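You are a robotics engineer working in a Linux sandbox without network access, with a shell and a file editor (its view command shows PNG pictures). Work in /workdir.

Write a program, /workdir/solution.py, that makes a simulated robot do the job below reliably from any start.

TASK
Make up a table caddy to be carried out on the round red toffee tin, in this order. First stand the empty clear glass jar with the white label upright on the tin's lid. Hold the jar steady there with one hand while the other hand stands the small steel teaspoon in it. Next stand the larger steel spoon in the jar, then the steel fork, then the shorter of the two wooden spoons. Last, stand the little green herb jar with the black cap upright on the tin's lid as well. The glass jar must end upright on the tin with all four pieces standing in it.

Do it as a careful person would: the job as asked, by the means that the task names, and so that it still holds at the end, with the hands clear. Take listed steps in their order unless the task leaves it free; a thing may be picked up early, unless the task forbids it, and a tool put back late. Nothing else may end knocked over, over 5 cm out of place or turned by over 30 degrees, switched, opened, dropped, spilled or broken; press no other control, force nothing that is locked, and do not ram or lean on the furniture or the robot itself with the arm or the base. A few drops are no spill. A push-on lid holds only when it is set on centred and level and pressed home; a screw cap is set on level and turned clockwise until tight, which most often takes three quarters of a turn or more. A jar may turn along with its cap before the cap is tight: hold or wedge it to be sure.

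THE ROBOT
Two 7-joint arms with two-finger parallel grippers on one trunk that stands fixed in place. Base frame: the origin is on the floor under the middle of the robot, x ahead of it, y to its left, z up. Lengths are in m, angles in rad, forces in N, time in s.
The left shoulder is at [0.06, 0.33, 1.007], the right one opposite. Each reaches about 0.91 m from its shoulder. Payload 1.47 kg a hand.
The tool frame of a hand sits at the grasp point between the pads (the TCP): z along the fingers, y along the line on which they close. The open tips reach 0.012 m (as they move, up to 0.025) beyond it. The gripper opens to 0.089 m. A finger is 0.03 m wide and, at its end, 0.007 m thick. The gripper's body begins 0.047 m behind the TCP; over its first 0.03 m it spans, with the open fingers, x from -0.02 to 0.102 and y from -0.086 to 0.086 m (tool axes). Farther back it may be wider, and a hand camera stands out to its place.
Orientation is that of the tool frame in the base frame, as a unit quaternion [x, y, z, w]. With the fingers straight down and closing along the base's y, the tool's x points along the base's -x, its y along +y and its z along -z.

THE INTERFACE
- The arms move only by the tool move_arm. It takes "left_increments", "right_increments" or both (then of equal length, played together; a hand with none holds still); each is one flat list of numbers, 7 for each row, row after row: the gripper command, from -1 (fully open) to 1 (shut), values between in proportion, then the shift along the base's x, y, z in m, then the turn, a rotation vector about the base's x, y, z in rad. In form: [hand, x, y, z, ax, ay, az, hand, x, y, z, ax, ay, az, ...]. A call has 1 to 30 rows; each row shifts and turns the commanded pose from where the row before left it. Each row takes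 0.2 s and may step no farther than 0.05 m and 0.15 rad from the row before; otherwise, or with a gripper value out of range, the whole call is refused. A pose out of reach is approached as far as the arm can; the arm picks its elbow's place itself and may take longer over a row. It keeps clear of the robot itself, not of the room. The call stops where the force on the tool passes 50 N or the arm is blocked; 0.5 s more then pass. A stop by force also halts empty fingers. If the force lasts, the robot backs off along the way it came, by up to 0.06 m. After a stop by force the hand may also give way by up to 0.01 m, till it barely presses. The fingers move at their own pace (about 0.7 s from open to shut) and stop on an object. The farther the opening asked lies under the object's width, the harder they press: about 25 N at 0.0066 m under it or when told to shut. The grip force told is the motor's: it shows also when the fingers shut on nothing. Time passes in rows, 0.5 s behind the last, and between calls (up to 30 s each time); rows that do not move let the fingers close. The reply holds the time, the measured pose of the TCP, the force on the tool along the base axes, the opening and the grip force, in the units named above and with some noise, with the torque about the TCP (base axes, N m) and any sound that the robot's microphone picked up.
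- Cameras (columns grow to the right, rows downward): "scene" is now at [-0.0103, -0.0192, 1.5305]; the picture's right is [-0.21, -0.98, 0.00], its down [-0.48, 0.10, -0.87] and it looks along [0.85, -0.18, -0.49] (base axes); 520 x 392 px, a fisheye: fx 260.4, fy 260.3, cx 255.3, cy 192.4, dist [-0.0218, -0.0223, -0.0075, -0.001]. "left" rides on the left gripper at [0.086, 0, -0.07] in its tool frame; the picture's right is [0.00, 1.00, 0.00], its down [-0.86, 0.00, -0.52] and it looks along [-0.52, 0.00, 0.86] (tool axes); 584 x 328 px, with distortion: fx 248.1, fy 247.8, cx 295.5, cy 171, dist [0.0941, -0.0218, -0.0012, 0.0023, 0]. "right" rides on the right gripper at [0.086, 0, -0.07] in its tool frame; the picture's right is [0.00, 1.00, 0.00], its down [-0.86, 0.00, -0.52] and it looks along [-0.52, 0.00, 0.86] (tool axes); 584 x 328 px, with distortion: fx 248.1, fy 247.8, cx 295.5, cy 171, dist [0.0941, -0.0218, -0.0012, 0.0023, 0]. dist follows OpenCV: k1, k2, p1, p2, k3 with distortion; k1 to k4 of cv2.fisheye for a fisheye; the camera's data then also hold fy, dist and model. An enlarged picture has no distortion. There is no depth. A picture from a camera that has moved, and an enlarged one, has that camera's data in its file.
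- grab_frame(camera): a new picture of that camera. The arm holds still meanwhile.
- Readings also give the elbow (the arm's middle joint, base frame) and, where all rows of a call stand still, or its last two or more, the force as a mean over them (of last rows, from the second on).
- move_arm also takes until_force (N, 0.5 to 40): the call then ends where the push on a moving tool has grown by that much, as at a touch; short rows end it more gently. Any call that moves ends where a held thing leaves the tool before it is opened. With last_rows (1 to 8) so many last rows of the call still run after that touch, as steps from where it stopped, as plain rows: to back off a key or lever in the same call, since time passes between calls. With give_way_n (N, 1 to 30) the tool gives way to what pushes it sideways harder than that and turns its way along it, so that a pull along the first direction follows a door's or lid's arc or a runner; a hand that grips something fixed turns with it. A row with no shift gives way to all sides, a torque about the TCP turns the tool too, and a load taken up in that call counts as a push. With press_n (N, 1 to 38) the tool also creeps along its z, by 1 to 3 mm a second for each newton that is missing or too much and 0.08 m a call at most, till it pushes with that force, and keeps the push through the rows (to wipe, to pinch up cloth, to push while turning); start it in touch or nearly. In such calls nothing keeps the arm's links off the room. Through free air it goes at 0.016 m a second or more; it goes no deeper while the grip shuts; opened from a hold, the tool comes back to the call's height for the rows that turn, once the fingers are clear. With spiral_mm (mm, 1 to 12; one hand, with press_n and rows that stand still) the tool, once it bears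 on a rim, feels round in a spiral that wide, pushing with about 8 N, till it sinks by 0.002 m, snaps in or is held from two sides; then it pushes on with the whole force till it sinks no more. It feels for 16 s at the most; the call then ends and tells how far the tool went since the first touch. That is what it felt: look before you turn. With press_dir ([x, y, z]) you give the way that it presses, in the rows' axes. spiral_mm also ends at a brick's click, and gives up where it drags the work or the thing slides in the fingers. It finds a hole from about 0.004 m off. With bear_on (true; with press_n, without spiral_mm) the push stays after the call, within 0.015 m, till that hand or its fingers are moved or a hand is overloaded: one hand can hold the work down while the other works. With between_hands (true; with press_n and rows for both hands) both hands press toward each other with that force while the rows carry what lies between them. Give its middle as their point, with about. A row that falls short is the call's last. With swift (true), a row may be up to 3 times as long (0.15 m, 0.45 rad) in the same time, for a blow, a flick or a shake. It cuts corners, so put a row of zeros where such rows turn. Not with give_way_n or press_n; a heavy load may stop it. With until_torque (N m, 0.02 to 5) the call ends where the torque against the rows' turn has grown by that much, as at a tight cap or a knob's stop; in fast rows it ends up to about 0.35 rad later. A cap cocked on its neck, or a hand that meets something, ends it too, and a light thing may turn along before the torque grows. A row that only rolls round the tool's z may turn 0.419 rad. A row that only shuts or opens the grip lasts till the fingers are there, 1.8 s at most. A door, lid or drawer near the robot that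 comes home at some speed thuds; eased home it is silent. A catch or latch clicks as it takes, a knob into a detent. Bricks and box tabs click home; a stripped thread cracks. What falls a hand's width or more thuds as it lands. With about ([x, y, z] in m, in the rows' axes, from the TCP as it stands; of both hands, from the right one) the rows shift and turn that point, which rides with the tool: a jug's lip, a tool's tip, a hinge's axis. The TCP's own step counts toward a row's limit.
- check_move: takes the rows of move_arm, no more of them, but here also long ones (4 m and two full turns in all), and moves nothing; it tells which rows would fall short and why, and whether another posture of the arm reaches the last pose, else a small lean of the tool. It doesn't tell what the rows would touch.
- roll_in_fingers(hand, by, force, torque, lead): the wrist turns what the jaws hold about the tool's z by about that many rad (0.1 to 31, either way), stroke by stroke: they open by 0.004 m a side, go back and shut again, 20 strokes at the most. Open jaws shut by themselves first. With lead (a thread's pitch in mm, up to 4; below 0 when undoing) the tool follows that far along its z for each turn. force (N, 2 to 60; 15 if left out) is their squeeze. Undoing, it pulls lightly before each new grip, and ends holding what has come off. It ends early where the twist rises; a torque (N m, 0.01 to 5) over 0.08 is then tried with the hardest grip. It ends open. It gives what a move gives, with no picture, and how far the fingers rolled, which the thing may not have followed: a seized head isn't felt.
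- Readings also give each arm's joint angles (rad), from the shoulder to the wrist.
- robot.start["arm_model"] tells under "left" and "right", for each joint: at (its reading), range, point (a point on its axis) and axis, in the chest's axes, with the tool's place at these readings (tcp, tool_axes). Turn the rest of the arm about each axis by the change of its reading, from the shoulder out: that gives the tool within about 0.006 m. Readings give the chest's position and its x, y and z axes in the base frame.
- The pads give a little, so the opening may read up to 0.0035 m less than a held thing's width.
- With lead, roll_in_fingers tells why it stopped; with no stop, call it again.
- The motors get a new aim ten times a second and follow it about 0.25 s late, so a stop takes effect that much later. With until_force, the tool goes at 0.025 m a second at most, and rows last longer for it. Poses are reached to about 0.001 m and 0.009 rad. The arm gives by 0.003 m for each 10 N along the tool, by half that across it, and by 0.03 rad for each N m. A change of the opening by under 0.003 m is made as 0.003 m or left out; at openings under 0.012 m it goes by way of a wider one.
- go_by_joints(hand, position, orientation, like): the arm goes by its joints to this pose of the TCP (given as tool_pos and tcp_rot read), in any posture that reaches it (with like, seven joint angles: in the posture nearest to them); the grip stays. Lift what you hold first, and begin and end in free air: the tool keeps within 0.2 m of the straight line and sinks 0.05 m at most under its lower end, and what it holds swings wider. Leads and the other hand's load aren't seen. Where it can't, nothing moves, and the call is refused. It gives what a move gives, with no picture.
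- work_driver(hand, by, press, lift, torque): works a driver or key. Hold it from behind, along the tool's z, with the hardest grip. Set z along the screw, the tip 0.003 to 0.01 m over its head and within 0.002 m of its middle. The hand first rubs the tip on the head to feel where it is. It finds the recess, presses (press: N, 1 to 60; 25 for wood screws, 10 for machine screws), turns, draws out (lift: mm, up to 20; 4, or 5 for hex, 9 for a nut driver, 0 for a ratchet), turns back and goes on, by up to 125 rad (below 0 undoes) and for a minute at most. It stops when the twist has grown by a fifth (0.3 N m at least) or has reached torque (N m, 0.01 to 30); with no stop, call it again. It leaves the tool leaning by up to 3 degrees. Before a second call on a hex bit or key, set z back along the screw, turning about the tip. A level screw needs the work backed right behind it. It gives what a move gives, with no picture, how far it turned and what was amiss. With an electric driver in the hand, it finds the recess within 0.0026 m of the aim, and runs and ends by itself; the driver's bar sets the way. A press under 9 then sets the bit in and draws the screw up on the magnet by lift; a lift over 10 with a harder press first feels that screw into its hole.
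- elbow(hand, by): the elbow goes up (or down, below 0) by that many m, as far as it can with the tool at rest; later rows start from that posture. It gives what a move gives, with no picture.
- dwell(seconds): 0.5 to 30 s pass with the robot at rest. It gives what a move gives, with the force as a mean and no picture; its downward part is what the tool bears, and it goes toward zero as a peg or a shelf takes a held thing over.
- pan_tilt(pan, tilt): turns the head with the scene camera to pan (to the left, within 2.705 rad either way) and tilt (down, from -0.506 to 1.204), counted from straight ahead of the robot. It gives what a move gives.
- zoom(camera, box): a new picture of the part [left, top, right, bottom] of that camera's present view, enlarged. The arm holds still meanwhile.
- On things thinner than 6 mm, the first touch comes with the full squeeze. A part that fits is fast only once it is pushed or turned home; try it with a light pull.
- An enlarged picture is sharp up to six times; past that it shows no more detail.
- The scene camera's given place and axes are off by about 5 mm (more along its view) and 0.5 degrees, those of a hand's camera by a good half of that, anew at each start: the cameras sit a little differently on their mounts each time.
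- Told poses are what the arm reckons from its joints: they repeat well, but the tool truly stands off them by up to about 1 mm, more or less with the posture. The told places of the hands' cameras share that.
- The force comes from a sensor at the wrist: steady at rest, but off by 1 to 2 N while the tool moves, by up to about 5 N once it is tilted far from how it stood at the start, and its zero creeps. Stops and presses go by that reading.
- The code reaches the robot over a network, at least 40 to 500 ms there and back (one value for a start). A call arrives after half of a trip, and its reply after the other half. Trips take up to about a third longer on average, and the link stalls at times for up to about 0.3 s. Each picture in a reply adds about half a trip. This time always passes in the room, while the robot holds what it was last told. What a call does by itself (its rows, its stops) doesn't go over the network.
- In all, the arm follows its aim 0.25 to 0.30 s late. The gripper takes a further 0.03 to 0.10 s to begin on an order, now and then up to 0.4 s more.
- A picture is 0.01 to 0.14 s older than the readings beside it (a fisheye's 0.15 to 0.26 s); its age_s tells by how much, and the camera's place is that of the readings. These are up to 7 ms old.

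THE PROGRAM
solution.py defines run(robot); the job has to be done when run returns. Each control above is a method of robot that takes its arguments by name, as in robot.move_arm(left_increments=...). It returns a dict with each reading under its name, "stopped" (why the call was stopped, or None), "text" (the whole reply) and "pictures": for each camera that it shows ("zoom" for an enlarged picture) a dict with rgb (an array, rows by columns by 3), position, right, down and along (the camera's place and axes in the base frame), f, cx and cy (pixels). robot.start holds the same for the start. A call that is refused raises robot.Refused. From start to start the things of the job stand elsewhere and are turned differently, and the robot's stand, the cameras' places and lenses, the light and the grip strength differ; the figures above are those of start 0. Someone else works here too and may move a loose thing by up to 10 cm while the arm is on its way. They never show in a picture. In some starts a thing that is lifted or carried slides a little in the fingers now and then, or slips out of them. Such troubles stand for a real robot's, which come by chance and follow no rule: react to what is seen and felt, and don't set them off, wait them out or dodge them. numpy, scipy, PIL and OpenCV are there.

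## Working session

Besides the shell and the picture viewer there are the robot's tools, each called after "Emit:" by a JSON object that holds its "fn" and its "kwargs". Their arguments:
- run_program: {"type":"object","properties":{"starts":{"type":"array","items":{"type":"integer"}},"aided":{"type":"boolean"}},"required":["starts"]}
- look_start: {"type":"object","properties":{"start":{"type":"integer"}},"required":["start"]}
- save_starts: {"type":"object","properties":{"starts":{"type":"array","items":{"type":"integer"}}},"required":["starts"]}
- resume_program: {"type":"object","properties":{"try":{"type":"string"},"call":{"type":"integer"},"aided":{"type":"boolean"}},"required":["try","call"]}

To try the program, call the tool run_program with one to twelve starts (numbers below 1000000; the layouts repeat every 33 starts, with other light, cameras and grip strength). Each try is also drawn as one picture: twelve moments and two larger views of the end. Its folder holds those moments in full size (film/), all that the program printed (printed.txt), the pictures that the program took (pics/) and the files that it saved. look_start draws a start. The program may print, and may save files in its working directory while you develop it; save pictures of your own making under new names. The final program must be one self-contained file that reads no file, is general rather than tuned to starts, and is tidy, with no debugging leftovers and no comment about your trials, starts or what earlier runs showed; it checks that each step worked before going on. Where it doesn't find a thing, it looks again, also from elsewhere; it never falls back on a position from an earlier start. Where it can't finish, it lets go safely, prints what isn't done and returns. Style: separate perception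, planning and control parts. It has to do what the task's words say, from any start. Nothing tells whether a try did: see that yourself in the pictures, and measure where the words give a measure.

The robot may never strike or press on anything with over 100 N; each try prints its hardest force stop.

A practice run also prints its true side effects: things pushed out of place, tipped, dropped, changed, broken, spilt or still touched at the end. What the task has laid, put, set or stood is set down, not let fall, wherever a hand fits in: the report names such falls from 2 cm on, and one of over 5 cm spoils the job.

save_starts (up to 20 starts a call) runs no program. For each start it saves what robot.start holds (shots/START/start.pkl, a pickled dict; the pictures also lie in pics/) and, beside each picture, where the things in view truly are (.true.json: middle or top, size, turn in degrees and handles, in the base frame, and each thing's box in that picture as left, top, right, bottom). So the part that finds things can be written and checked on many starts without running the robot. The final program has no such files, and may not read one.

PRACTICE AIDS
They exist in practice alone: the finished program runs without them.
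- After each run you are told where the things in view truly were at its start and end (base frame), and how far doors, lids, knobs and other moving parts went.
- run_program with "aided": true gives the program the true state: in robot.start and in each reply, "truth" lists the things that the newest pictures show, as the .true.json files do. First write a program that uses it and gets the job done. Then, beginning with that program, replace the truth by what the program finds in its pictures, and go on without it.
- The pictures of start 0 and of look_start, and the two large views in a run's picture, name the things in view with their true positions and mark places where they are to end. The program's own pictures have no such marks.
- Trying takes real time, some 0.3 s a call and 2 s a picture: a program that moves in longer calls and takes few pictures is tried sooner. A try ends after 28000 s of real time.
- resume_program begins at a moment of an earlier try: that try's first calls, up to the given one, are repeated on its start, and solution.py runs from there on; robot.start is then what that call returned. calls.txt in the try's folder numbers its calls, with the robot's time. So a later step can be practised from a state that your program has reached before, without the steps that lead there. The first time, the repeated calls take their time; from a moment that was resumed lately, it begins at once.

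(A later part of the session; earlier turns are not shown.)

```bash
cd /workdir; cat src/a_head.py src/d_control.py
```

```text
"""Make up a table caddy on the toffee tin.

The glass jar is stood on the tin's lid, the teaspoon (while the other hand holds the jar), the
spoon, the fork and the short wooden spoon are stood in it, and the herb jar is stood beside it.

Parts: geometry, perception (pictures to things), planning (things to routes), control (routes to
robot calls) and the job itself. Lengths are in m, angles in rad, all in the base frame.
"""
from contextlib import suppress
from copy import copy
from dataclasses import dataclass, replace
from enum import Enum
from functools import lru_cache
from itertools import islice, product
from typing import NamedTuple

import cv2
import numpy as np
from scipy.ndimage import maximum_filter
from scipy.spatial.transform import Rotation

# ======================================================================================
# The things and their measures
# ======================================================================================

WORKTOP = 0.91            # height of the worktop; every pick and set-down ends by touch
CUPBOARD_FRONT, CUPBOARD_BOTTOM = 0.53, 1.45      # the wall cupboards keep within these


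@dataclass(frozen=True, eq=False)
class Shape:
    """A vessel. Its cross-section is a superellipse: round at power 2, squarer above that."""
    name: str
    outline: tuple        # (height, half width) from the foot up
    power: float = 2.0

    @property
    def height(self):
        return self.outline[-1][0]

    @property
    def radius(self):
        return max(half for _, half in self.outline)

    @property
    def reach(self):
        """From its axis to a corner."""
        return self.radius * 2 ** (0.5 - 1 / self.power)

    def wall(self, heights, angles):
        """Points of its wall in its own frame."""
        heights, angles = np.broadcast_arrays(heights, angles)
        cos, sin = np.cos(angles), np.sin(angles)
        out = np.interp(heights, *zip(*self.outline)) / (abs(cos) ** self.power + abs(sin) ** self.power) ** (1 / self.power)
        return np.stack([out * cos, out * sin, heights], -1)

    @lru_cache(maxsize=None)
    def corners(self, sides):
        heights = np.array([height for height, _ in self.outline])[:, None]
        return self.wall(heights, np.arange(sides) * 2 * np.pi / sides).reshape(-1, 3)


TIN = Shape("toffee tin", ((0.0, 0.093), (0.078, 0.095)))
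GLASS = Shape("glass jar", ((0.0, 0.039), (0.005, 0.042), (0.088, 0.042), (0.097, 0.036), (0.114, 0.036)), 3.25)
HERB = Shape("herb jar", ((0.0, 0.0195), (0.068, 0.0195), (0.078, 0.017), (0.098, 0.017)))
SALT = Shape("salt canister", ((0.0, 0.033), (0.145, 0.034)))
LID = WORKTOP + TIN.height


@dataclass(frozen=True, eq=False)
class Kind:
    """A piece of cutlery. Its foot is the end that goes down into the jar."""
    name: str
    outline: tuple        # (distance from the foot, half width, height when it lies) along it
    neck: float           # distance from the foot at which head and handle meet
    grips: tuple          # distances from the foot at which it may be pinched, best first
    wooden: bool = False

    @property
    def length(self):
        return self.outline[-1][0]

    def profile(self, along):
        """Half width and height at these distances from the foot."""
        table = np.array(self.outline)
        return np.interp(along, table[:, 0], table[:, 1]), np.interp(along, table[:, 0], table[:, 2])


TEASPOON = Kind("teaspoon", (
    (0.0, 0.002, 0.012), (0.003, 0.006, 0.012), (0.011, 0.0115, 0.011), (0.023, 0.0145, 0.010),
    (0.034, 0.013, 0.010), (0.042, 0.008, 0.010), (0.047, 0.003, 0.011), (0.090, 0.0038, 0.008),
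    (0.130, 0.0047, 0.003), (0.137, 0.004, 0.002), (0.140, 0.001, 0.002)), 0.047, (0.116, 0.122, 0.128, 0.108))
SPOON = Kind("spoon", (
    (0.0, 0.003, 0.016), (0.004, 0.009, 0.016), (0.015, 0.016, 0.015), (0.031, 0.0195, 0.013),
    (0.046, 0.017, 0.013), (0.057, 0.010, 0.013), (0.063, 0.003, 0.014), (0.120, 0.005, 0.010),
    (0.176, 0.006, 0.004), (0.185, 0.005, 0.003), (0.189, 0.001, 0.003)), 0.063, (0.136, 0.150, 0.165, 0.120, 0.177))
FORK = Kind("fork", (
    (0.0, 0.0115, 0.020), (0.025, 0.012, 0.008), (0.052, 0.0125, 0.003), (0.062, 0.0115, 0.006),
    (0.074, 0.006, 0.011), (0.085, 0.003, 0.013), (0.135, 0.0047, 0.008), (0.183, 0.0056, 0.003),
    (0.191, 0.0046, 0.002), (0.195, 0.001, 0.002)), 0.085, (0.138, 0.152, 0.168, 0.122, 0.182))
WOODEN_SPOON = Kind("short wooden spoon", (
    (0.0, 0.004, 0.0055), (0.003, 0.0056, 0.0055), (0.187, 0.005, 0.0065), (0.191, 0.011, 0.0065),
    (0.202, 0.0175, 0.0065), (0.216, 0.020, 0.0065), (0.231, 0.017, 0.0065), (0.242, 0.009, 0.0065),
    (0.246, 0.002, 0.0065)), 0.187, (0.160, 0.145, 0.130, 0.118), wooden=True)
KINDS = (TEASPOON, SPOON, FORK, WOODEN_SPOON)

# ======================================================================================
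# Geometry
# ======================================================================================

UP = np.array([0.0, 0.0, 1.0])
deg = np.radians


def heading(azimuth):
    return np.array([np.cos(azimuth), np.sin(azimuth), 0.0])


def azimuth_of(vector):
    return float(np.arctan2(vector[1], vector[0]))


def nearest_angle(angle, to, period=2 * np.pi):
    return to + (angle - to + period / 2) % period - period / 2


def at_height(point, z):
    return np.array([point[0], point[1], z], float)


def apart(a, b):
    """Level distance between two points."""
    return float(np.hypot(a[0] - b[0], a[1] - b[1]))


def turn_between(first, second):
    return Rotation.from_matrix(second @ first.T).as_rotvec()


@dataclass(frozen=True, eq=False)
class Pose:
    """A hand whose fingers close level. They lean from straight down toward the azimuth, which is
    also the camera's side. The azimuth is not wrapped: it tells how the wrist is wound."""
    point: np.ndarray
    azimuth: float
    lean: float

    @property
    def axes(self):
        ahead, sin, cos = heading(self.azimuth), np.sin(self.lean), np.cos(self.lean)
        return np.column_stack([ahead * cos + UP * sin, [ahead[1], -ahead[0], 0.0], ahead * sin - UP * cos])

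    def moved(self, shift):
        return replace(self, point=self.point + shift)

    def at(self, z):
        return replace(self, point=at_height(self.point, z))

    def placing(self, local, target):
        """The same bearing, moved so that a point of the tool frame lies at the target."""
        return replace(self, point=target - self.axes @ local)

    def to_base(self, local):
        return self.point + local @ self.axes.T

    def to_tool(self, points):
        return (points - self.point) @ self.axes


def post(spot, radius, height):
    """An obstacle: an upright cylinder as (x, y, radius, bottom, top)."""
    return spot[0], spot[1], radius, spot[2], spot[2] + height


@dataclass(frozen=True, eq=False)
class Vessel:
    """A vessel at its spot (the point of the surface under its middle). The yaw is the way that a
    face looks, or, if it has fallen over, the way that its top points."""
    shape: Shape
    spot: np.ndarray
    yaw: float = 0.0
    fallen: bool = False

    @property
    def what(self):
        return self.shape

    @property
    def period(self):
        """The turn after which it looks the same again."""
        return 2 * np.pi if self.fallen else np.pi / 2 if self.shape.power > 2 else 0.0

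    @property
    def axes(self):
        ahead, side = heading(self.yaw), heading(self.yaw + np.pi / 2)
        return np.column_stack([-UP, side, ahead] if self.fallen else [ahead, side, UP])

    @property
    def foot(self):
        if self.fallen:
            return self.spot + self.shape.radius * UP - self.shape.height / 2 * heading(self.yaw)
        return self.spot

    def to_base(self, local):
        return self.foot + local @ self.axes.T

    def on_axis(self, height):
        return self.foot + np.multiply.outer(height, self.axes[:, 2])

    def hull(self, sides=8):
        return self.to_base(self.shape.corners(sides))

    def convex_parts(self):
        return [self.hull(24)]

    def inner_points(self):
        return self.on_axis(np.linspace(0.1, 0.9, 5) * self.shape.height)

    def posts(self):
        shape = self.shape
        if self.fallen:
            return [post(at_height(point, self.spot[2]), shape.radius, 2 * shape.radius)
                    for point in self.on_axis(shape.height * np.array([0.2, 0.5, 0.8]))]
        return [post(self.spot, shape.reach, shape.height)]


@dataclass(frozen=True, eq=False)
class Piece:
    """A lying piece at its spot (the point of the surface under its middle). Its foot points to the
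    yaw. If it is propped on the tin, it rises from its foot by the tilt."""
    kind: Kind
    spot: np.ndarray
    yaw: float
    is_new: bool = False      # whether it has come to its place since the start
    tilt: float = 0.0
    period, fallen = 2 * np.pi, True

    @property
    def what(self):
        return self.kind

    def to_base(self, local):
        ahead, sin, cos = heading(self.yaw), np.sin(self.tilt), np.cos(self.tilt)
        axes = np.array([ahead * cos - UP * sin, heading(self.yaw + np.pi / 2), ahead * sin + UP * cos])
        return self.spot + self.kind.length / 2 * sin * UP + local @ axes

    def spine(self, along, side=0.0):
        """Points of its middle line (or, at side 1 or -1, of an edge) at these distances from the foot."""
        half, height = self.kind.profile(along)
        return self.to_base(np.stack([self.kind.length / 2 - np.asarray(along), side * half, height], -1))

    def hull(self, sides=8):
        return np.concatenate([self.spine(np.linspace(0.0, self.kind.length, sides), side) for side in (-1, 1)])

    def convex_parts(self):
        return list(self.hull(24).reshape(2, 6, 4, 3).swapaxes(0, 1).reshape(6, 8, 3))

    def inner_points(self):
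        return self.spine(np.linspace(0.05, 0.95, 30) * self.kind.length)

    def posts(self):
        along = np.linspace(0.004, self.kind.length - 0.004, 24)
        return [post(at_height(point, self.spot[2]), max(half, 0.005), point[2] - self.spot[2] + 0.004)
                for point, half in zip(self.spine(along), self.kind.profile(along)[0])]


@dataclass(frozen=True, eq=False)
class Rim:
    """The hob's left edge. It runs along x through the spot, and stands a little proud of the worktop."""
    spot: np.ndarray
    what = "hob's rim"

    def convex_parts(self):
        part = np.array(list(product((-0.03, 0.03), (-0.002, 0.006), (0.003,))))
        return [self.spot + part + [x, 0.0, 0.0] for x in np.arange(-0.21, 0.22, 0.06)]

    def posts(self):
        return [post(self.spot + [x, 0.0, 0.0], 0.008, 0.004) for x in np.arange(-0.2, 0.2, 0.012)]


def shifted(thing, shift):
    return replace(thing, spot=thing.spot + shift)


def agree(first, second, within):
    """Whether two sightings show a thing in the same place and stance."""
    return first.fallen == second.fallen and np.linalg.norm(first.spot - second.spot) < within


def stands_on(thing, tin):
    """Whether a vessel is upright and wholly on the tin's lid."""
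    return (not thing.fallen and thing.spot[2] == LID
            and apart(thing.spot, tin.spot) + thing.shape.radius < TIN.radius + 0.003)


def clearances(points, posts):
    """Each point's distance from the obstacles and the cupboards overhead."""
    points = np.reshape(points, (-1, 3))
    x, y, radius, bottom, top = np.reshape(posts, (-1, 5)).T
    out = np.hypot(points[:, :1] - x, points[:, 1:2] - y) - radius
    over = np.maximum(points[:, 2:] - top, bottom - points[:, 2:])
    distance = np.hypot(np.maximum(out, 0), np.maximum(over, 0)) + np.minimum(np.maximum(out, over), 0)
    return np.minimum(distance.min(1, initial=np.inf),
                      np.maximum(CUPBOARD_FRONT - points[:, 0], CUPBOARD_BOTTOM - points[:, 2]))


def room_round(points, posts):
    return float(clearances(points, posts).min())

# ======================================================================================
# Control
# ======================================================================================

EMPTY_GAP = 0.0015        # fingers that read less than this hold nothing


class Outcome(Enum):
    DONE = "arrived"
    TOUCHED = "met something"
    LOST = "lost its load"
    FAILED = "was stopped or fell short"


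class Setback(Exception):
    """A step went wrong in a way that a fresh look and another go may mend."""


class NoWay(Setback):
    """No route was found."""


class Link:
    """The robot's controls, and its newest readings."""

    def __init__(self, robot):
        self.robot, self.readings = robot, dict(robot.start)

    def call(self, control, **arguments):
        try:
            reply = getattr(self.robot, control)(**arguments)
        except self.robot.Refused as refusal:
            raise Setback(f"{control} was refused: {refusal}") from refusal
        self.readings.update(reply)
        return reply


class Arm:
    REST_JOINTS = np.array([0.0, -0.8, 0.0, 2.2, 0.0, 1.4, 0.0])

    def __init__(self, link, side):
        self.link, self.side = link, side
        self.sign = 1 if side == "left" else -1
        self.chain = Chain(link.readings, side)
        self.rest = Pose(np.array([0.33, self.sign * 0.42, WORKTOP + 0.24]), 0.0, 0.3)
        self.rest_joints = self.chain.solve(self.REST_JOINTS, self.rest, rounds=40)
        self.opening = FULL_OPENING
        self.trail = []           # the poses passed since it took its load; empty without a load
        self.way_out = None       # the shift that gets it out of a tight place
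        self.clear_height = 0.0   # how high it then has to rise to be clear of a jar
        self.pose = self.rest
        self.take_measured_pose()
        self.find_winding()

    def reading(self, name):
        return np.array(self.link.readings[f"{self.side}_{name}"], float)

    @property
    def joints(self):
        return self.reading("joint angles")

    @property
    def gap(self):
        return float(self.reading("finger_gap"))

    @property
    def measured_axes(self):
        return Rotation.from_quat(self.reading("tcp_rot")).as_matrix()

    @property
    def is_parked(self):
        return self.miss(self.rest) < 0.012 and np.abs(self.joints - self.rest_joints).max() < 0.45

    def take_measured_pose(self):
        _, across, fingers = self.measured_axes.T
        azimuth = nearest_angle(np.arctan2(across[0], -across[1]), self.pose.azimuth)
        self.pose = Pose(self.reading("tool_pos"), azimuth, np.arctan2(fingers @ heading(azimuth), -fingers[2]))

    def find_winding(self):
        """Count the azimuth so that turning back to zero unwinds the wrist."""
        def strain(pose):
            joints = self.chain.follow(self.joints, [pose, self.rest])
            return np.inf if joints is None else np.abs(joints - self.rest_joints).max()

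        turned = [replace(self.pose, azimuth=self.pose.azimuth + turns * 2 * np.pi) for turns in (0, -1, 1)]
        self.pose = min(turned, key=strain)

    def send(self, rows, **options):
        grip = float(np.clip(1 - 2 * self.opening / FULL_OPENING, -1, 1))
        numbers = [float(number) for row in rows for number in (grip, *row)]
        return self.link.call("move_arm", **{f"{self.side}_increments": numbers}, **options)["stopped"]

    def set_opening(self, opening):
        if opening != self.opening:
            self.opening, self.trail = opening, []
            self.send([np.zeros(6)])

    def move(self, *route, step=ROW_STEP, **options):
        """Go through the poses; the options are those of move_arm."""
        poses = steps_along([self.pose, *route], step)
        if np.linalg.norm(turn_between(self.measured_axes, self.pose.axes)) > 0.02:
            poses.insert(0, self.pose)
        for first in range(0, len(poses), 30):
            outcome = self.run_rows(poses[first:first + 30], options)
            if outcome is not Outcome.DONE:
                return outcome
        return Outcome.DONE

    def rows_through(self, poses):
        point, axes, rows = self.reading("tool_pos"), self.measured_axes, []
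        for pose in poses:
            turn = turn_between(axes, pose.axes)
            turn *= min(1.0, 0.148 / max(np.linalg.norm(turn), 1e-9))
            rows.append(np.r_[pose.point - point, turn])
            point, axes = pose.point, Rotation.from_rotvec(turn).as_matrix() @ axes
        return rows

    def run_rows(self, poses, options):
        stopped = self.send(self.rows_through(poses), **options) or ""
        nearest = int(np.argmin([self.miss(pose) for pose in poses]))
        self.pose, outcome = poses[nearest], Outcome.DONE
        if stopped:
            outcome = Outcome.TOUCHED if "as much as was asked" in stopped else Outcome.FAILED
        elif np.linalg.norm(self.reading("tool_pos") - poses[-1].point) > 0.006 or self.miss(poses[-1]) > 0.012:
            outcome = Outcome.FAILED
        else:
            self.pose = poses[-1]
        if outcome is not Outcome.DONE:
            self.take_measured_pose()
        if self.trail and ("left the tool" in stopped or self.gap < EMPTY_GAP):
            self.trail, outcome = [], Outcome.LOST
        elif self.trail:
            self.trail += [*poses[:nearest], self.pose]
        return outcome

    def miss(self, pose):
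        """How far the hand is from a pose; a turn counts as at a hand's breadth from the TCP."""
        return float(np.linalg.norm(pose.point - self.reading("tool_pos"))
                     + 0.1 * np.linalg.norm(self.measured_axes - pose.axes))

    def go(self, *route, **options):
        """A move that has to arrive."""
        outcome = self.move(*route, **options)
        if outcome is not Outcome.DONE:
            raise Setback(f"the {self.side} hand {outcome.value}")

    def creep(self, *route):
        """A slow move among things that has to arrive without a touch."""
        self.go(*route, step=0.02, until_force=5.0)

    def feel(self, *route, force=3.0):
        """A slow move that ends at the first touch; tells whether there was one."""
        outcome = self.move(*route, step=0.02, until_force=force)
        if outcome in (Outcome.LOST, Outcome.FAILED):
            raise Setback(f"the {self.side} hand {outcome.value}")
        return outcome is Outcome.TOUCHED

    def raise_elbow(self):
        """With the hand level and low, the elbow tends to sink toward the worktop."""
        rise = WORKTOP + 0.34 - self.reading("elbow")[2]
        if rise > 0.03:
            self.link.call("elbow", hand=self.side, by=float(rise))

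    def take(self, least, most, what):
        """Shut the fingers on a thing of a known width."""
        opening = self.opening
        self.set_opening(0.0)
        if not least <= self.gap <= most:
            self.set_opening(opening)
            raise Setback(f"the fingers did not close on the {what}")
        self.trail = [self.pose]

    def let_go(self):
        self.set_opening(min(self.gap + 0.018, FULL_OPENING))

    def put_back(self):
        """Take the load back the way it came and set it down by touch."""
        start, way = self.trail[0], self.trail[:0:-1]
        if any(pose.point[2] > start.point[2] + 0.003 for pose in way):
            self.way_out = None
            self.move(*(pose.at(max(pose.point[2], start.point[2] + CARRY_GAP)) for pose in way), step=0.02)
        if self.trail and len(way):
            self.move(self.pose.at(min(self.pose.point[2], start.point[2]) - 0.01), step=0.02, until_force=5.0)
        self.let_go()

    def park(self):
        """Put down any load, rise clear of the things and take up the rest posture."""
        if self.trail:
            self.put_back()
        if self.way_out is not None:
            self.move(self.pose.moved(self.way_out), step=0.012)
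            self.way_out = None
        if self.miss(self.rest) > 0.012:
            height, self.clear_height = max(TRAVEL, self.clear_height), 0.0
            if self.pose.point[2] < height - 0.005:
                self.move(self.pose.at(height), step=0.02)
            self.move(*plan_return(self))
        if not self.is_parked:
            self.link.call("go_by_joints", hand=self.side, position=self.rest.point.tolist(),
                           orientation=Rotation.from_matrix(self.rest.axes).as_quat().tolist(),
                           like=self.rest_joints.tolist())
            self.pose = self.rest
            self.take_measured_pose()
```

```bash
cd /workdir; cat src/b_see2.py; cat dev/lg.py dev/trace.py dev/build.sh dev/ed.py; ls; ls tries | tail -30
```

```text
# ======================================================================================
# Perception: the cameras
# ======================================================================================


def finger_lines(gap):
    """The outlines of the two finger tips as the hand's camera sees them, in the tool frame."""
    half, tip = gap / 2 + 0.0012, finger_reach(gap)
    line = np.array([(-0.015, half, tip - 0.034), (-0.015, half, tip - 0.0005), (0.015, half, tip - 0.0005),
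                     (0.015, half + 0.007, tip), (0.015, half + 0.007, tip - 0.014), (0.015, half + 0.008, tip - 0.028)])
    return [resampled(line * [1, side, 1], 34) for side in (-1, 1)]


def finger_outlines(gap):
    """Points that enclose each finger with its links, in the tool frame."""
    half, tip = gap / 2, finger_reach(gap)
    return [np.array([(x, side * (half + out), tip - back) for x in (-0.015, 0.015)
                      for out, back in ((0.0, 0.0), (0.008, 0.0), (0.0, 0.06), (0.03, 0.04))]) for side in (-1, 1)]


class HandCamera:
    """It sits a little off its told place; where it sees its own open fingers tells how far."""
    WHOLE, MIDDLE = [0, 0, 584, 328], [146, 82, 438, 246]
    OFFSETS = np.array(list(product(np.arange(-18, 19) * 0.0006, repeat=3)))

    def __init__(self):
        self.evidence = -20.0 * (self.OFFSETS ** 2).sum(1)

    def calibrate(self, view, point, axes, gap):
        steps = point + segments(*finger_lines(gap)) @ axes.T
        self.evidence += np.concatenate([means_along(view, steps, faint_edges, -part @ axes.T, 0.0006)[0]
                                         for part in np.array_split(self.OFFSETS, 4)])

    def view(self, picture, point, axes, gap, is_whole):
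        view = View(picture)
        if is_whole and gap > FULL_OPENING - 0.002:
            self.calibrate(view, point, axes, gap)
        view.place = view.place + axes @ self.OFFSETS[self.evidence.argmax()]
        return view.without(*(point + outline @ axes.T for outline in finger_outlines(gap)))


class Sight:
    """Takes the pictures, and keeps those of the present round."""
    SCANNED = np.array([(0.56, -0.15, WORKTOP + 0.03), (0.5, 0.25, WORKTOP)])

    def __init__(self, link):
        self.link = link
        self.cameras = {"left": HandCamera(), "right": HandCamera()}
        self.whole = self.head_error = None
        self.first_views = [None] * len(self.SCANNED)
        self.head_views, self.hand_views = [], []
        self.lid_view = None

    def turn_head(self):
        self.link.call("pan_tilt", pan=0.0, tilt=0.8)
        self.whole = self.link.call("grab_frame", camera="scene")["pictures"]["scene"]

    def zoom(self, camera, box):
        return self.link.call("zoom", camera=camera, box=[int(side) for side in box])["pictures"]["zoom"]

    def close_up(self, point, half, earlier=None):
        """The head's view of a square round a point, to be compared with an earlier one if that is of the same place."""
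        whole = self.whole
        seen = np.array([whole["right"], whole["down"], whole["along"]]) @ (point - whole["position"])
        aside, distance = max(np.hypot(*seen[:2]), 1e-9), np.linalg.norm(seen)
        pixel = [whole["cx"], whole["cy"]] + whole["f"] * np.arcsin(aside / distance) * seen[:2] / aside
        box = np.tile(pixel, 2) + whole["f"] * half / distance * np.array([-1, -1, 1, 1])
        same = earlier is not None and np.abs(box - earlier.box).max() < 3
        box = earlier.box if same else np.clip(box, 0, whole["rgb"].shape[1::-1] * 2)
        view = View(self.zoom("scene", box))
        view.box, view.earlier = box, earlier if same else view
        if self.head_error is not None:
            view.axes = view.axes @ self.head_error.T
        return view

    def align_head(self, as_seen, truly):
        """The head's camera is a little off its told axes; a point that a hand has seen too tells how far."""
        rays = [(point - self.whole["position"]) / np.linalg.norm(point - self.whole["position"]) for point in (as_seen, truly)]
        self.head_error = Rotation.from_rotvec(np.cross(*rays)).as_matrix()

    def scan(self):
        """Begin a round with new views of the worktop from the head."""
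        self.head_views = [self.close_up(point, 0.27, first) for point, first in zip(self.SCANNED, self.first_views)]
        self.first_views = [view.earlier for view in self.head_views]
        self.hand_views = []

    def hand_view(self, arm, box=HandCamera.WHOLE):
        picture = self.zoom(arm.side, box)
        return self.cameras[arm.side].view(picture, arm.reading("tool_pos"), arm.measured_axes, arm.gap,
                                           is_whole=box is HandCamera.WHOLE)

    def look_with(self, arm):
        self.hand_views.append(self.hand_view(arm))

    def has_been_over(self, spot):
        return any(apart(view.place, spot) < 0.06 for view in self.hand_views)

    def look_at_lid(self, tin):
        """A new close view of the lid and the room over it, to be compared with the first one of the tin at this place."""
        self.lid_view = self.close_up(tin.on_axis(0.24), 0.19, self.lid_view and self.lid_view.earlier)
        return self.lid_view

    def vessel(self, shape, others, fallen, tried):
        """A vessel on the worktop or the lid, or None. It is taken to be upright unless it may have
        fallen. Clear glass is too faint for the head to find on the worktop."""
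        others = [thing for thing in others if isinstance(thing, Vessel)]
        views = self.hand_views + self.head_views * (shape is not GLASS)
        places = [(views, FRONT if shape is HERB and not fallen else ANYWHERE)]
        if shape in (GLASS, HERB):
            places += [([*self.hand_views, self.lid_view], lid) for lid in on_lid(others)]
        fit = likeliest([fit for (views, anchors), lying in product(places, {False, fallen})
                         for fit in search(views, Vessel(shape, np.zeros(3), 0.0, lying), anchors, others)], tried)
        return fit.thing if is_clear(fit) else None

    def pieces(self, wanted, last, vessels, anywhere, tried):
        """The best fits of the wanted piece and of those that are not where they last lay (None if never seen)."""
        views, stayed, areas = self.head_views + self.hand_views, [], {}
        for kind, piece in last.items():
            if kind is wanted and anywhere:
                areas[kind] = [ANYWHERE, *on_lid(vessels)]
            elif piece is None:
                areas[kind] = [FRONT]
            elif kind is not wanted and confirmed(leaving_out(views, vessels, piece.spot), piece).rating > -4.0:
                stayed.append(piece)
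            else:
                areas[kind] = [list(at_height(piece.spot, WORKTOP) + level_grid(0.11, 0.11)), *on_lid(vessels)]
        return find_pieces(views, last, areas, vessels + stayed, tried)

    def bears_out(self, fit, vessels):
        """Whether a piece's fit is clear, and a hand's camera shows the piece too."""
        return (is_clear(fit)
                and confirmed(leaving_out(self.hand_views, vessels, fit.thing.spot), fit.thing).rating > LEAST_IN_ONE_VIEW)

    def close_look(self, arm, thing, others, from_above=False):
        """The thing as the hand's camera sees it close to where it was, or None. Only a look from
        above tells a vessel's yaw."""
        view = self.hand_view(arm, HandCamera.MIDDLE if from_above and thing.what is GLASS else HandCamera.WHOLE)
        reach = 0.03 if thing.what is TIN else 0.02
        if isinstance(thing, Piece):
            fit = refined(*leaving_out([view], others, thing.spot), thing, reach)
        else:
            turns = (0.0, np.pi / 4) if from_above and thing.period == np.pi / 2 else (0.0,)
            fit = best_of(refined(view, replace(thing, yaw=thing.yaw + turn), reach, from_above) for turn in turns)
        least = LEAST_FROM_ABOVE if from_above else LEAST_IN_ONE_VIEW
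        return fit.thing if fit.rating > least and agree(fit.thing, thing, reach - 0.003) else None

    def on_lid_now(self, jar, arms):
        """A jar as the newest view of the lid shows it, past the hands, or None."""
        view = self.lid_view.without(*(arm.pose.to_base(hand_points(arm.opening)) for arm in arms))
        fit = refined(view, jar, 0.06)
        return fit.thing if fit.rating > 0.0 else None

    def open_worktop(self, things):
        """A test for whether the head sees bare worktop, or one of the things, at and a little in front of each point."""
        views = [view.without(*hulls(things), margin=0.014) for view in self.head_views]

        def is_free(points):
            points = np.stack([points, points - [0.035, 0.0, 0.0]], 1)
            return np.max([sampled(view, off_worktop, points).max(1) for view in views], axis=0) < 0.5

        return is_free
import sys,json,glob,numpy as np
from scipy.spatial.transform import Rotation as R
def log(run): return [json.loads(l) for l in open(glob.glob(f'/workdir/runs/{run}*')[0]+'/log.jsonl')]
def pose(d,h):
    M=R.from_quat(d[h+'_tcp_rot']).as_matrix(); az=np.arctan2(M[0,1],-M[1,1]); l=np.arctan2(M[:2,2]@[np.cos(az),np.sin(az)],-M[2,2])
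    return '%s(%.3f %.3f %.3f|%4.0f %2.0f) g%.1f F%s'%(h[0].upper(),*d[h+'_tool_pos'],np.degrees(az),np.degrees(l),d[h+'_finger_gap']*1e3,np.round(d[h+'_force']).astype(int).tolist())
def shots(run):
    """calls with pictures: (log entry, picture path, last readings)"""
    d=glob.glob(f'/workdir/runs/{run}*')[0]; P=[f[:-4] for f in sorted(glob.glob(d+'/pics/*.png'),key=lambda f:int(f.split('/')[-1].split('_')[0])) if not f.split('/')[-1].startswith('000_')]
    out=[]; last={}; L=log(run)
    for e in L:
        if 'left_tool_pos' in e: last=e
        if e['n'] and e['pics']: out.append((e,last))
    P=P[len(P)-len(out):]
    return [(e,p,l) for (e,l),p in zip(out,P)]
def fn(e): return [s.split(':')[0] for s in e['stack']]
if __name__=='__main__':
    L=log(sys.argv[1]); a,b=int(sys.argv[2]),int(sys.argv[3]); names=sys.argv[4:]
    for d in L[a:b]:
        st=[s for s in d['stack'] if s.split(':')[0] not in('f','call','send','run_rows','move','attempt','make','run','<module>','_run')][:3]
        s='%d %s %s'%(d['n'],d['call'][:6],'<'.join(x.split(':')[0][:9] if i<len(st)-1 else x for i,x in enumerate(st[:2])))
        if 'left_tool_pos' in d and d['call']!='pan_tilt':
            hs=[h for h in('left','right') if h+'_increments' in d['args'] or d['args'].get('hand')==h]
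            s+=' t%.0f '%d['clock']+' '.join(pose(d,h) for h in hs)+(' STOP '+d['stopped'][:28] if d.get('stopped') else '')+(' '+str(d['heard'])[:30] if d['heard'] else '')
        for t in d.get('truth',[]):
            if t['name'] in names and 'centre' in t and d['pics']: s+=' [%s %s %.0f]'%(t['name'][:5],np.round(t['centre'],3).tolist(),t['yaw'])
        print(s)
"""python3 trace.py RUN [stop]: what was believed vs truth, round by round (own program)"""
import sys; sys.path.insert(0,'/workdir/dev')
from replay import *
def trace(run,stop=None,own=True):
    m=module(run if own else None); r=Replay(run,stop); C=m.Caddy(r)
    NM={m.TIN:'tin of toffees',m.GLASS:'glass jar',m.HERB:'spice jar',m.SALT:'salt canister',**{k:k.name for k in m.KINDS}}
    def T(w):
        t={x['name']:x for e in r.L[:r.n+1] for x in e.get('truth',[]) if 'centre' in x}.get(NM[w])
        return None if not t else (t['centre'],(t['yaw']+(90 if w is m.WOODEN_SPOON else 0))%360)
    def err(th):
        if th is None: return 'None'
        t=T(th.what); 
        if t is None: return tx(th)
        d=np.hypot(*(th.spot[:2]-t[0][:2]))*1e3; dy=abs((np.degrees(th.yaw)-t[1]+180)%360-180) if isinstance(th,m.Piece) else 0
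        return '%s ok%.0f'%(th.what.name[:5],d) if d<8 and dy<6 else tx(th)+' TRUE(%.3f %.3f %.2f|%.0f)'%(*t[0],t[1])
    p0=m.Sight.pieces
    def pieces(s,wanted,*a):
        f=p0(s,wanted,*a)
        if wanted in f: print(r.n,'  fit',err(f[wanted].thing),'%.1f'%f[wanted].rating)
        return f
    m.Sight.pieces=pieces
    c0=m.Sight.close_look
    def cl(s,arm,thing,*a):
        t=c0(s,arm,thing,*a)
        if t is None or 'ok' not in err(t): print(r.n,'  close',err(t))
        return t
    m.Sight.close_look=cl
    s0=C.take_step
    def ts(step): print(r.n,'STEP',step.name); s0(step)
    C.take_step=ts
    s1=C.slide_into_the_open
    def sl(*a): print(r.n,'  slide'); s1(*a)
    C.slide_into_the_open=sl
    try: C.make()
    except End as e: print('end',r.n,e)
    return m,C,r
if __name__=='__main__': trace(sys.argv[1],int(sys.argv[2]) if len(sys.argv)>2 else None)
#!/bin/bash
cd /workdir
see=$(ls src/b_*.py)
case $1 in
 aid) cat src/a_head.py $see dev/aid.py src/c_plan.py src/d_control.py src/e_job.py dev/logger.py > solution.py;;
 exp) cat src/a_head.py $see dev/aid.py src/c_plan.py src/d_control.py src/e_job.py $2 dev/logger.py > solution.py;;
 real) cat src/a_head.py $see src/c_plan.py src/d_control.py src/e_job.py $2 dev/logger.py > solution.py;;
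 log) cat src/a_head.py $see src/c_plan.py src/d_control.py src/e_job.py dev/logger.py > solution.py;;
 final) cat src/a_head.py $see src/c_plan.py src/d_control.py src/e_job.py > solution.py;;
esac
python3 -m py_compile solution.py && cp solution.py dev/sol.py
def sub(path,old,new):
    path='/workdir/src/'+path; s=open(path).read(); assert s.count(old)==1,(path,old,s.count(old)); open(path,'w').write(s.replace(old,new))
def between(path,a,b,new):
    path='/workdir/src/'+path; s=open(path).read(); i=s.index(a); j=s.index(b,i) if b else len(s); open(path,'w').write(s[:i]+new+s[j:])
__pycache__
dev
pics
runs
shots
solution.py
src
start0ls: cannot access 'tries': No such file or directory
```

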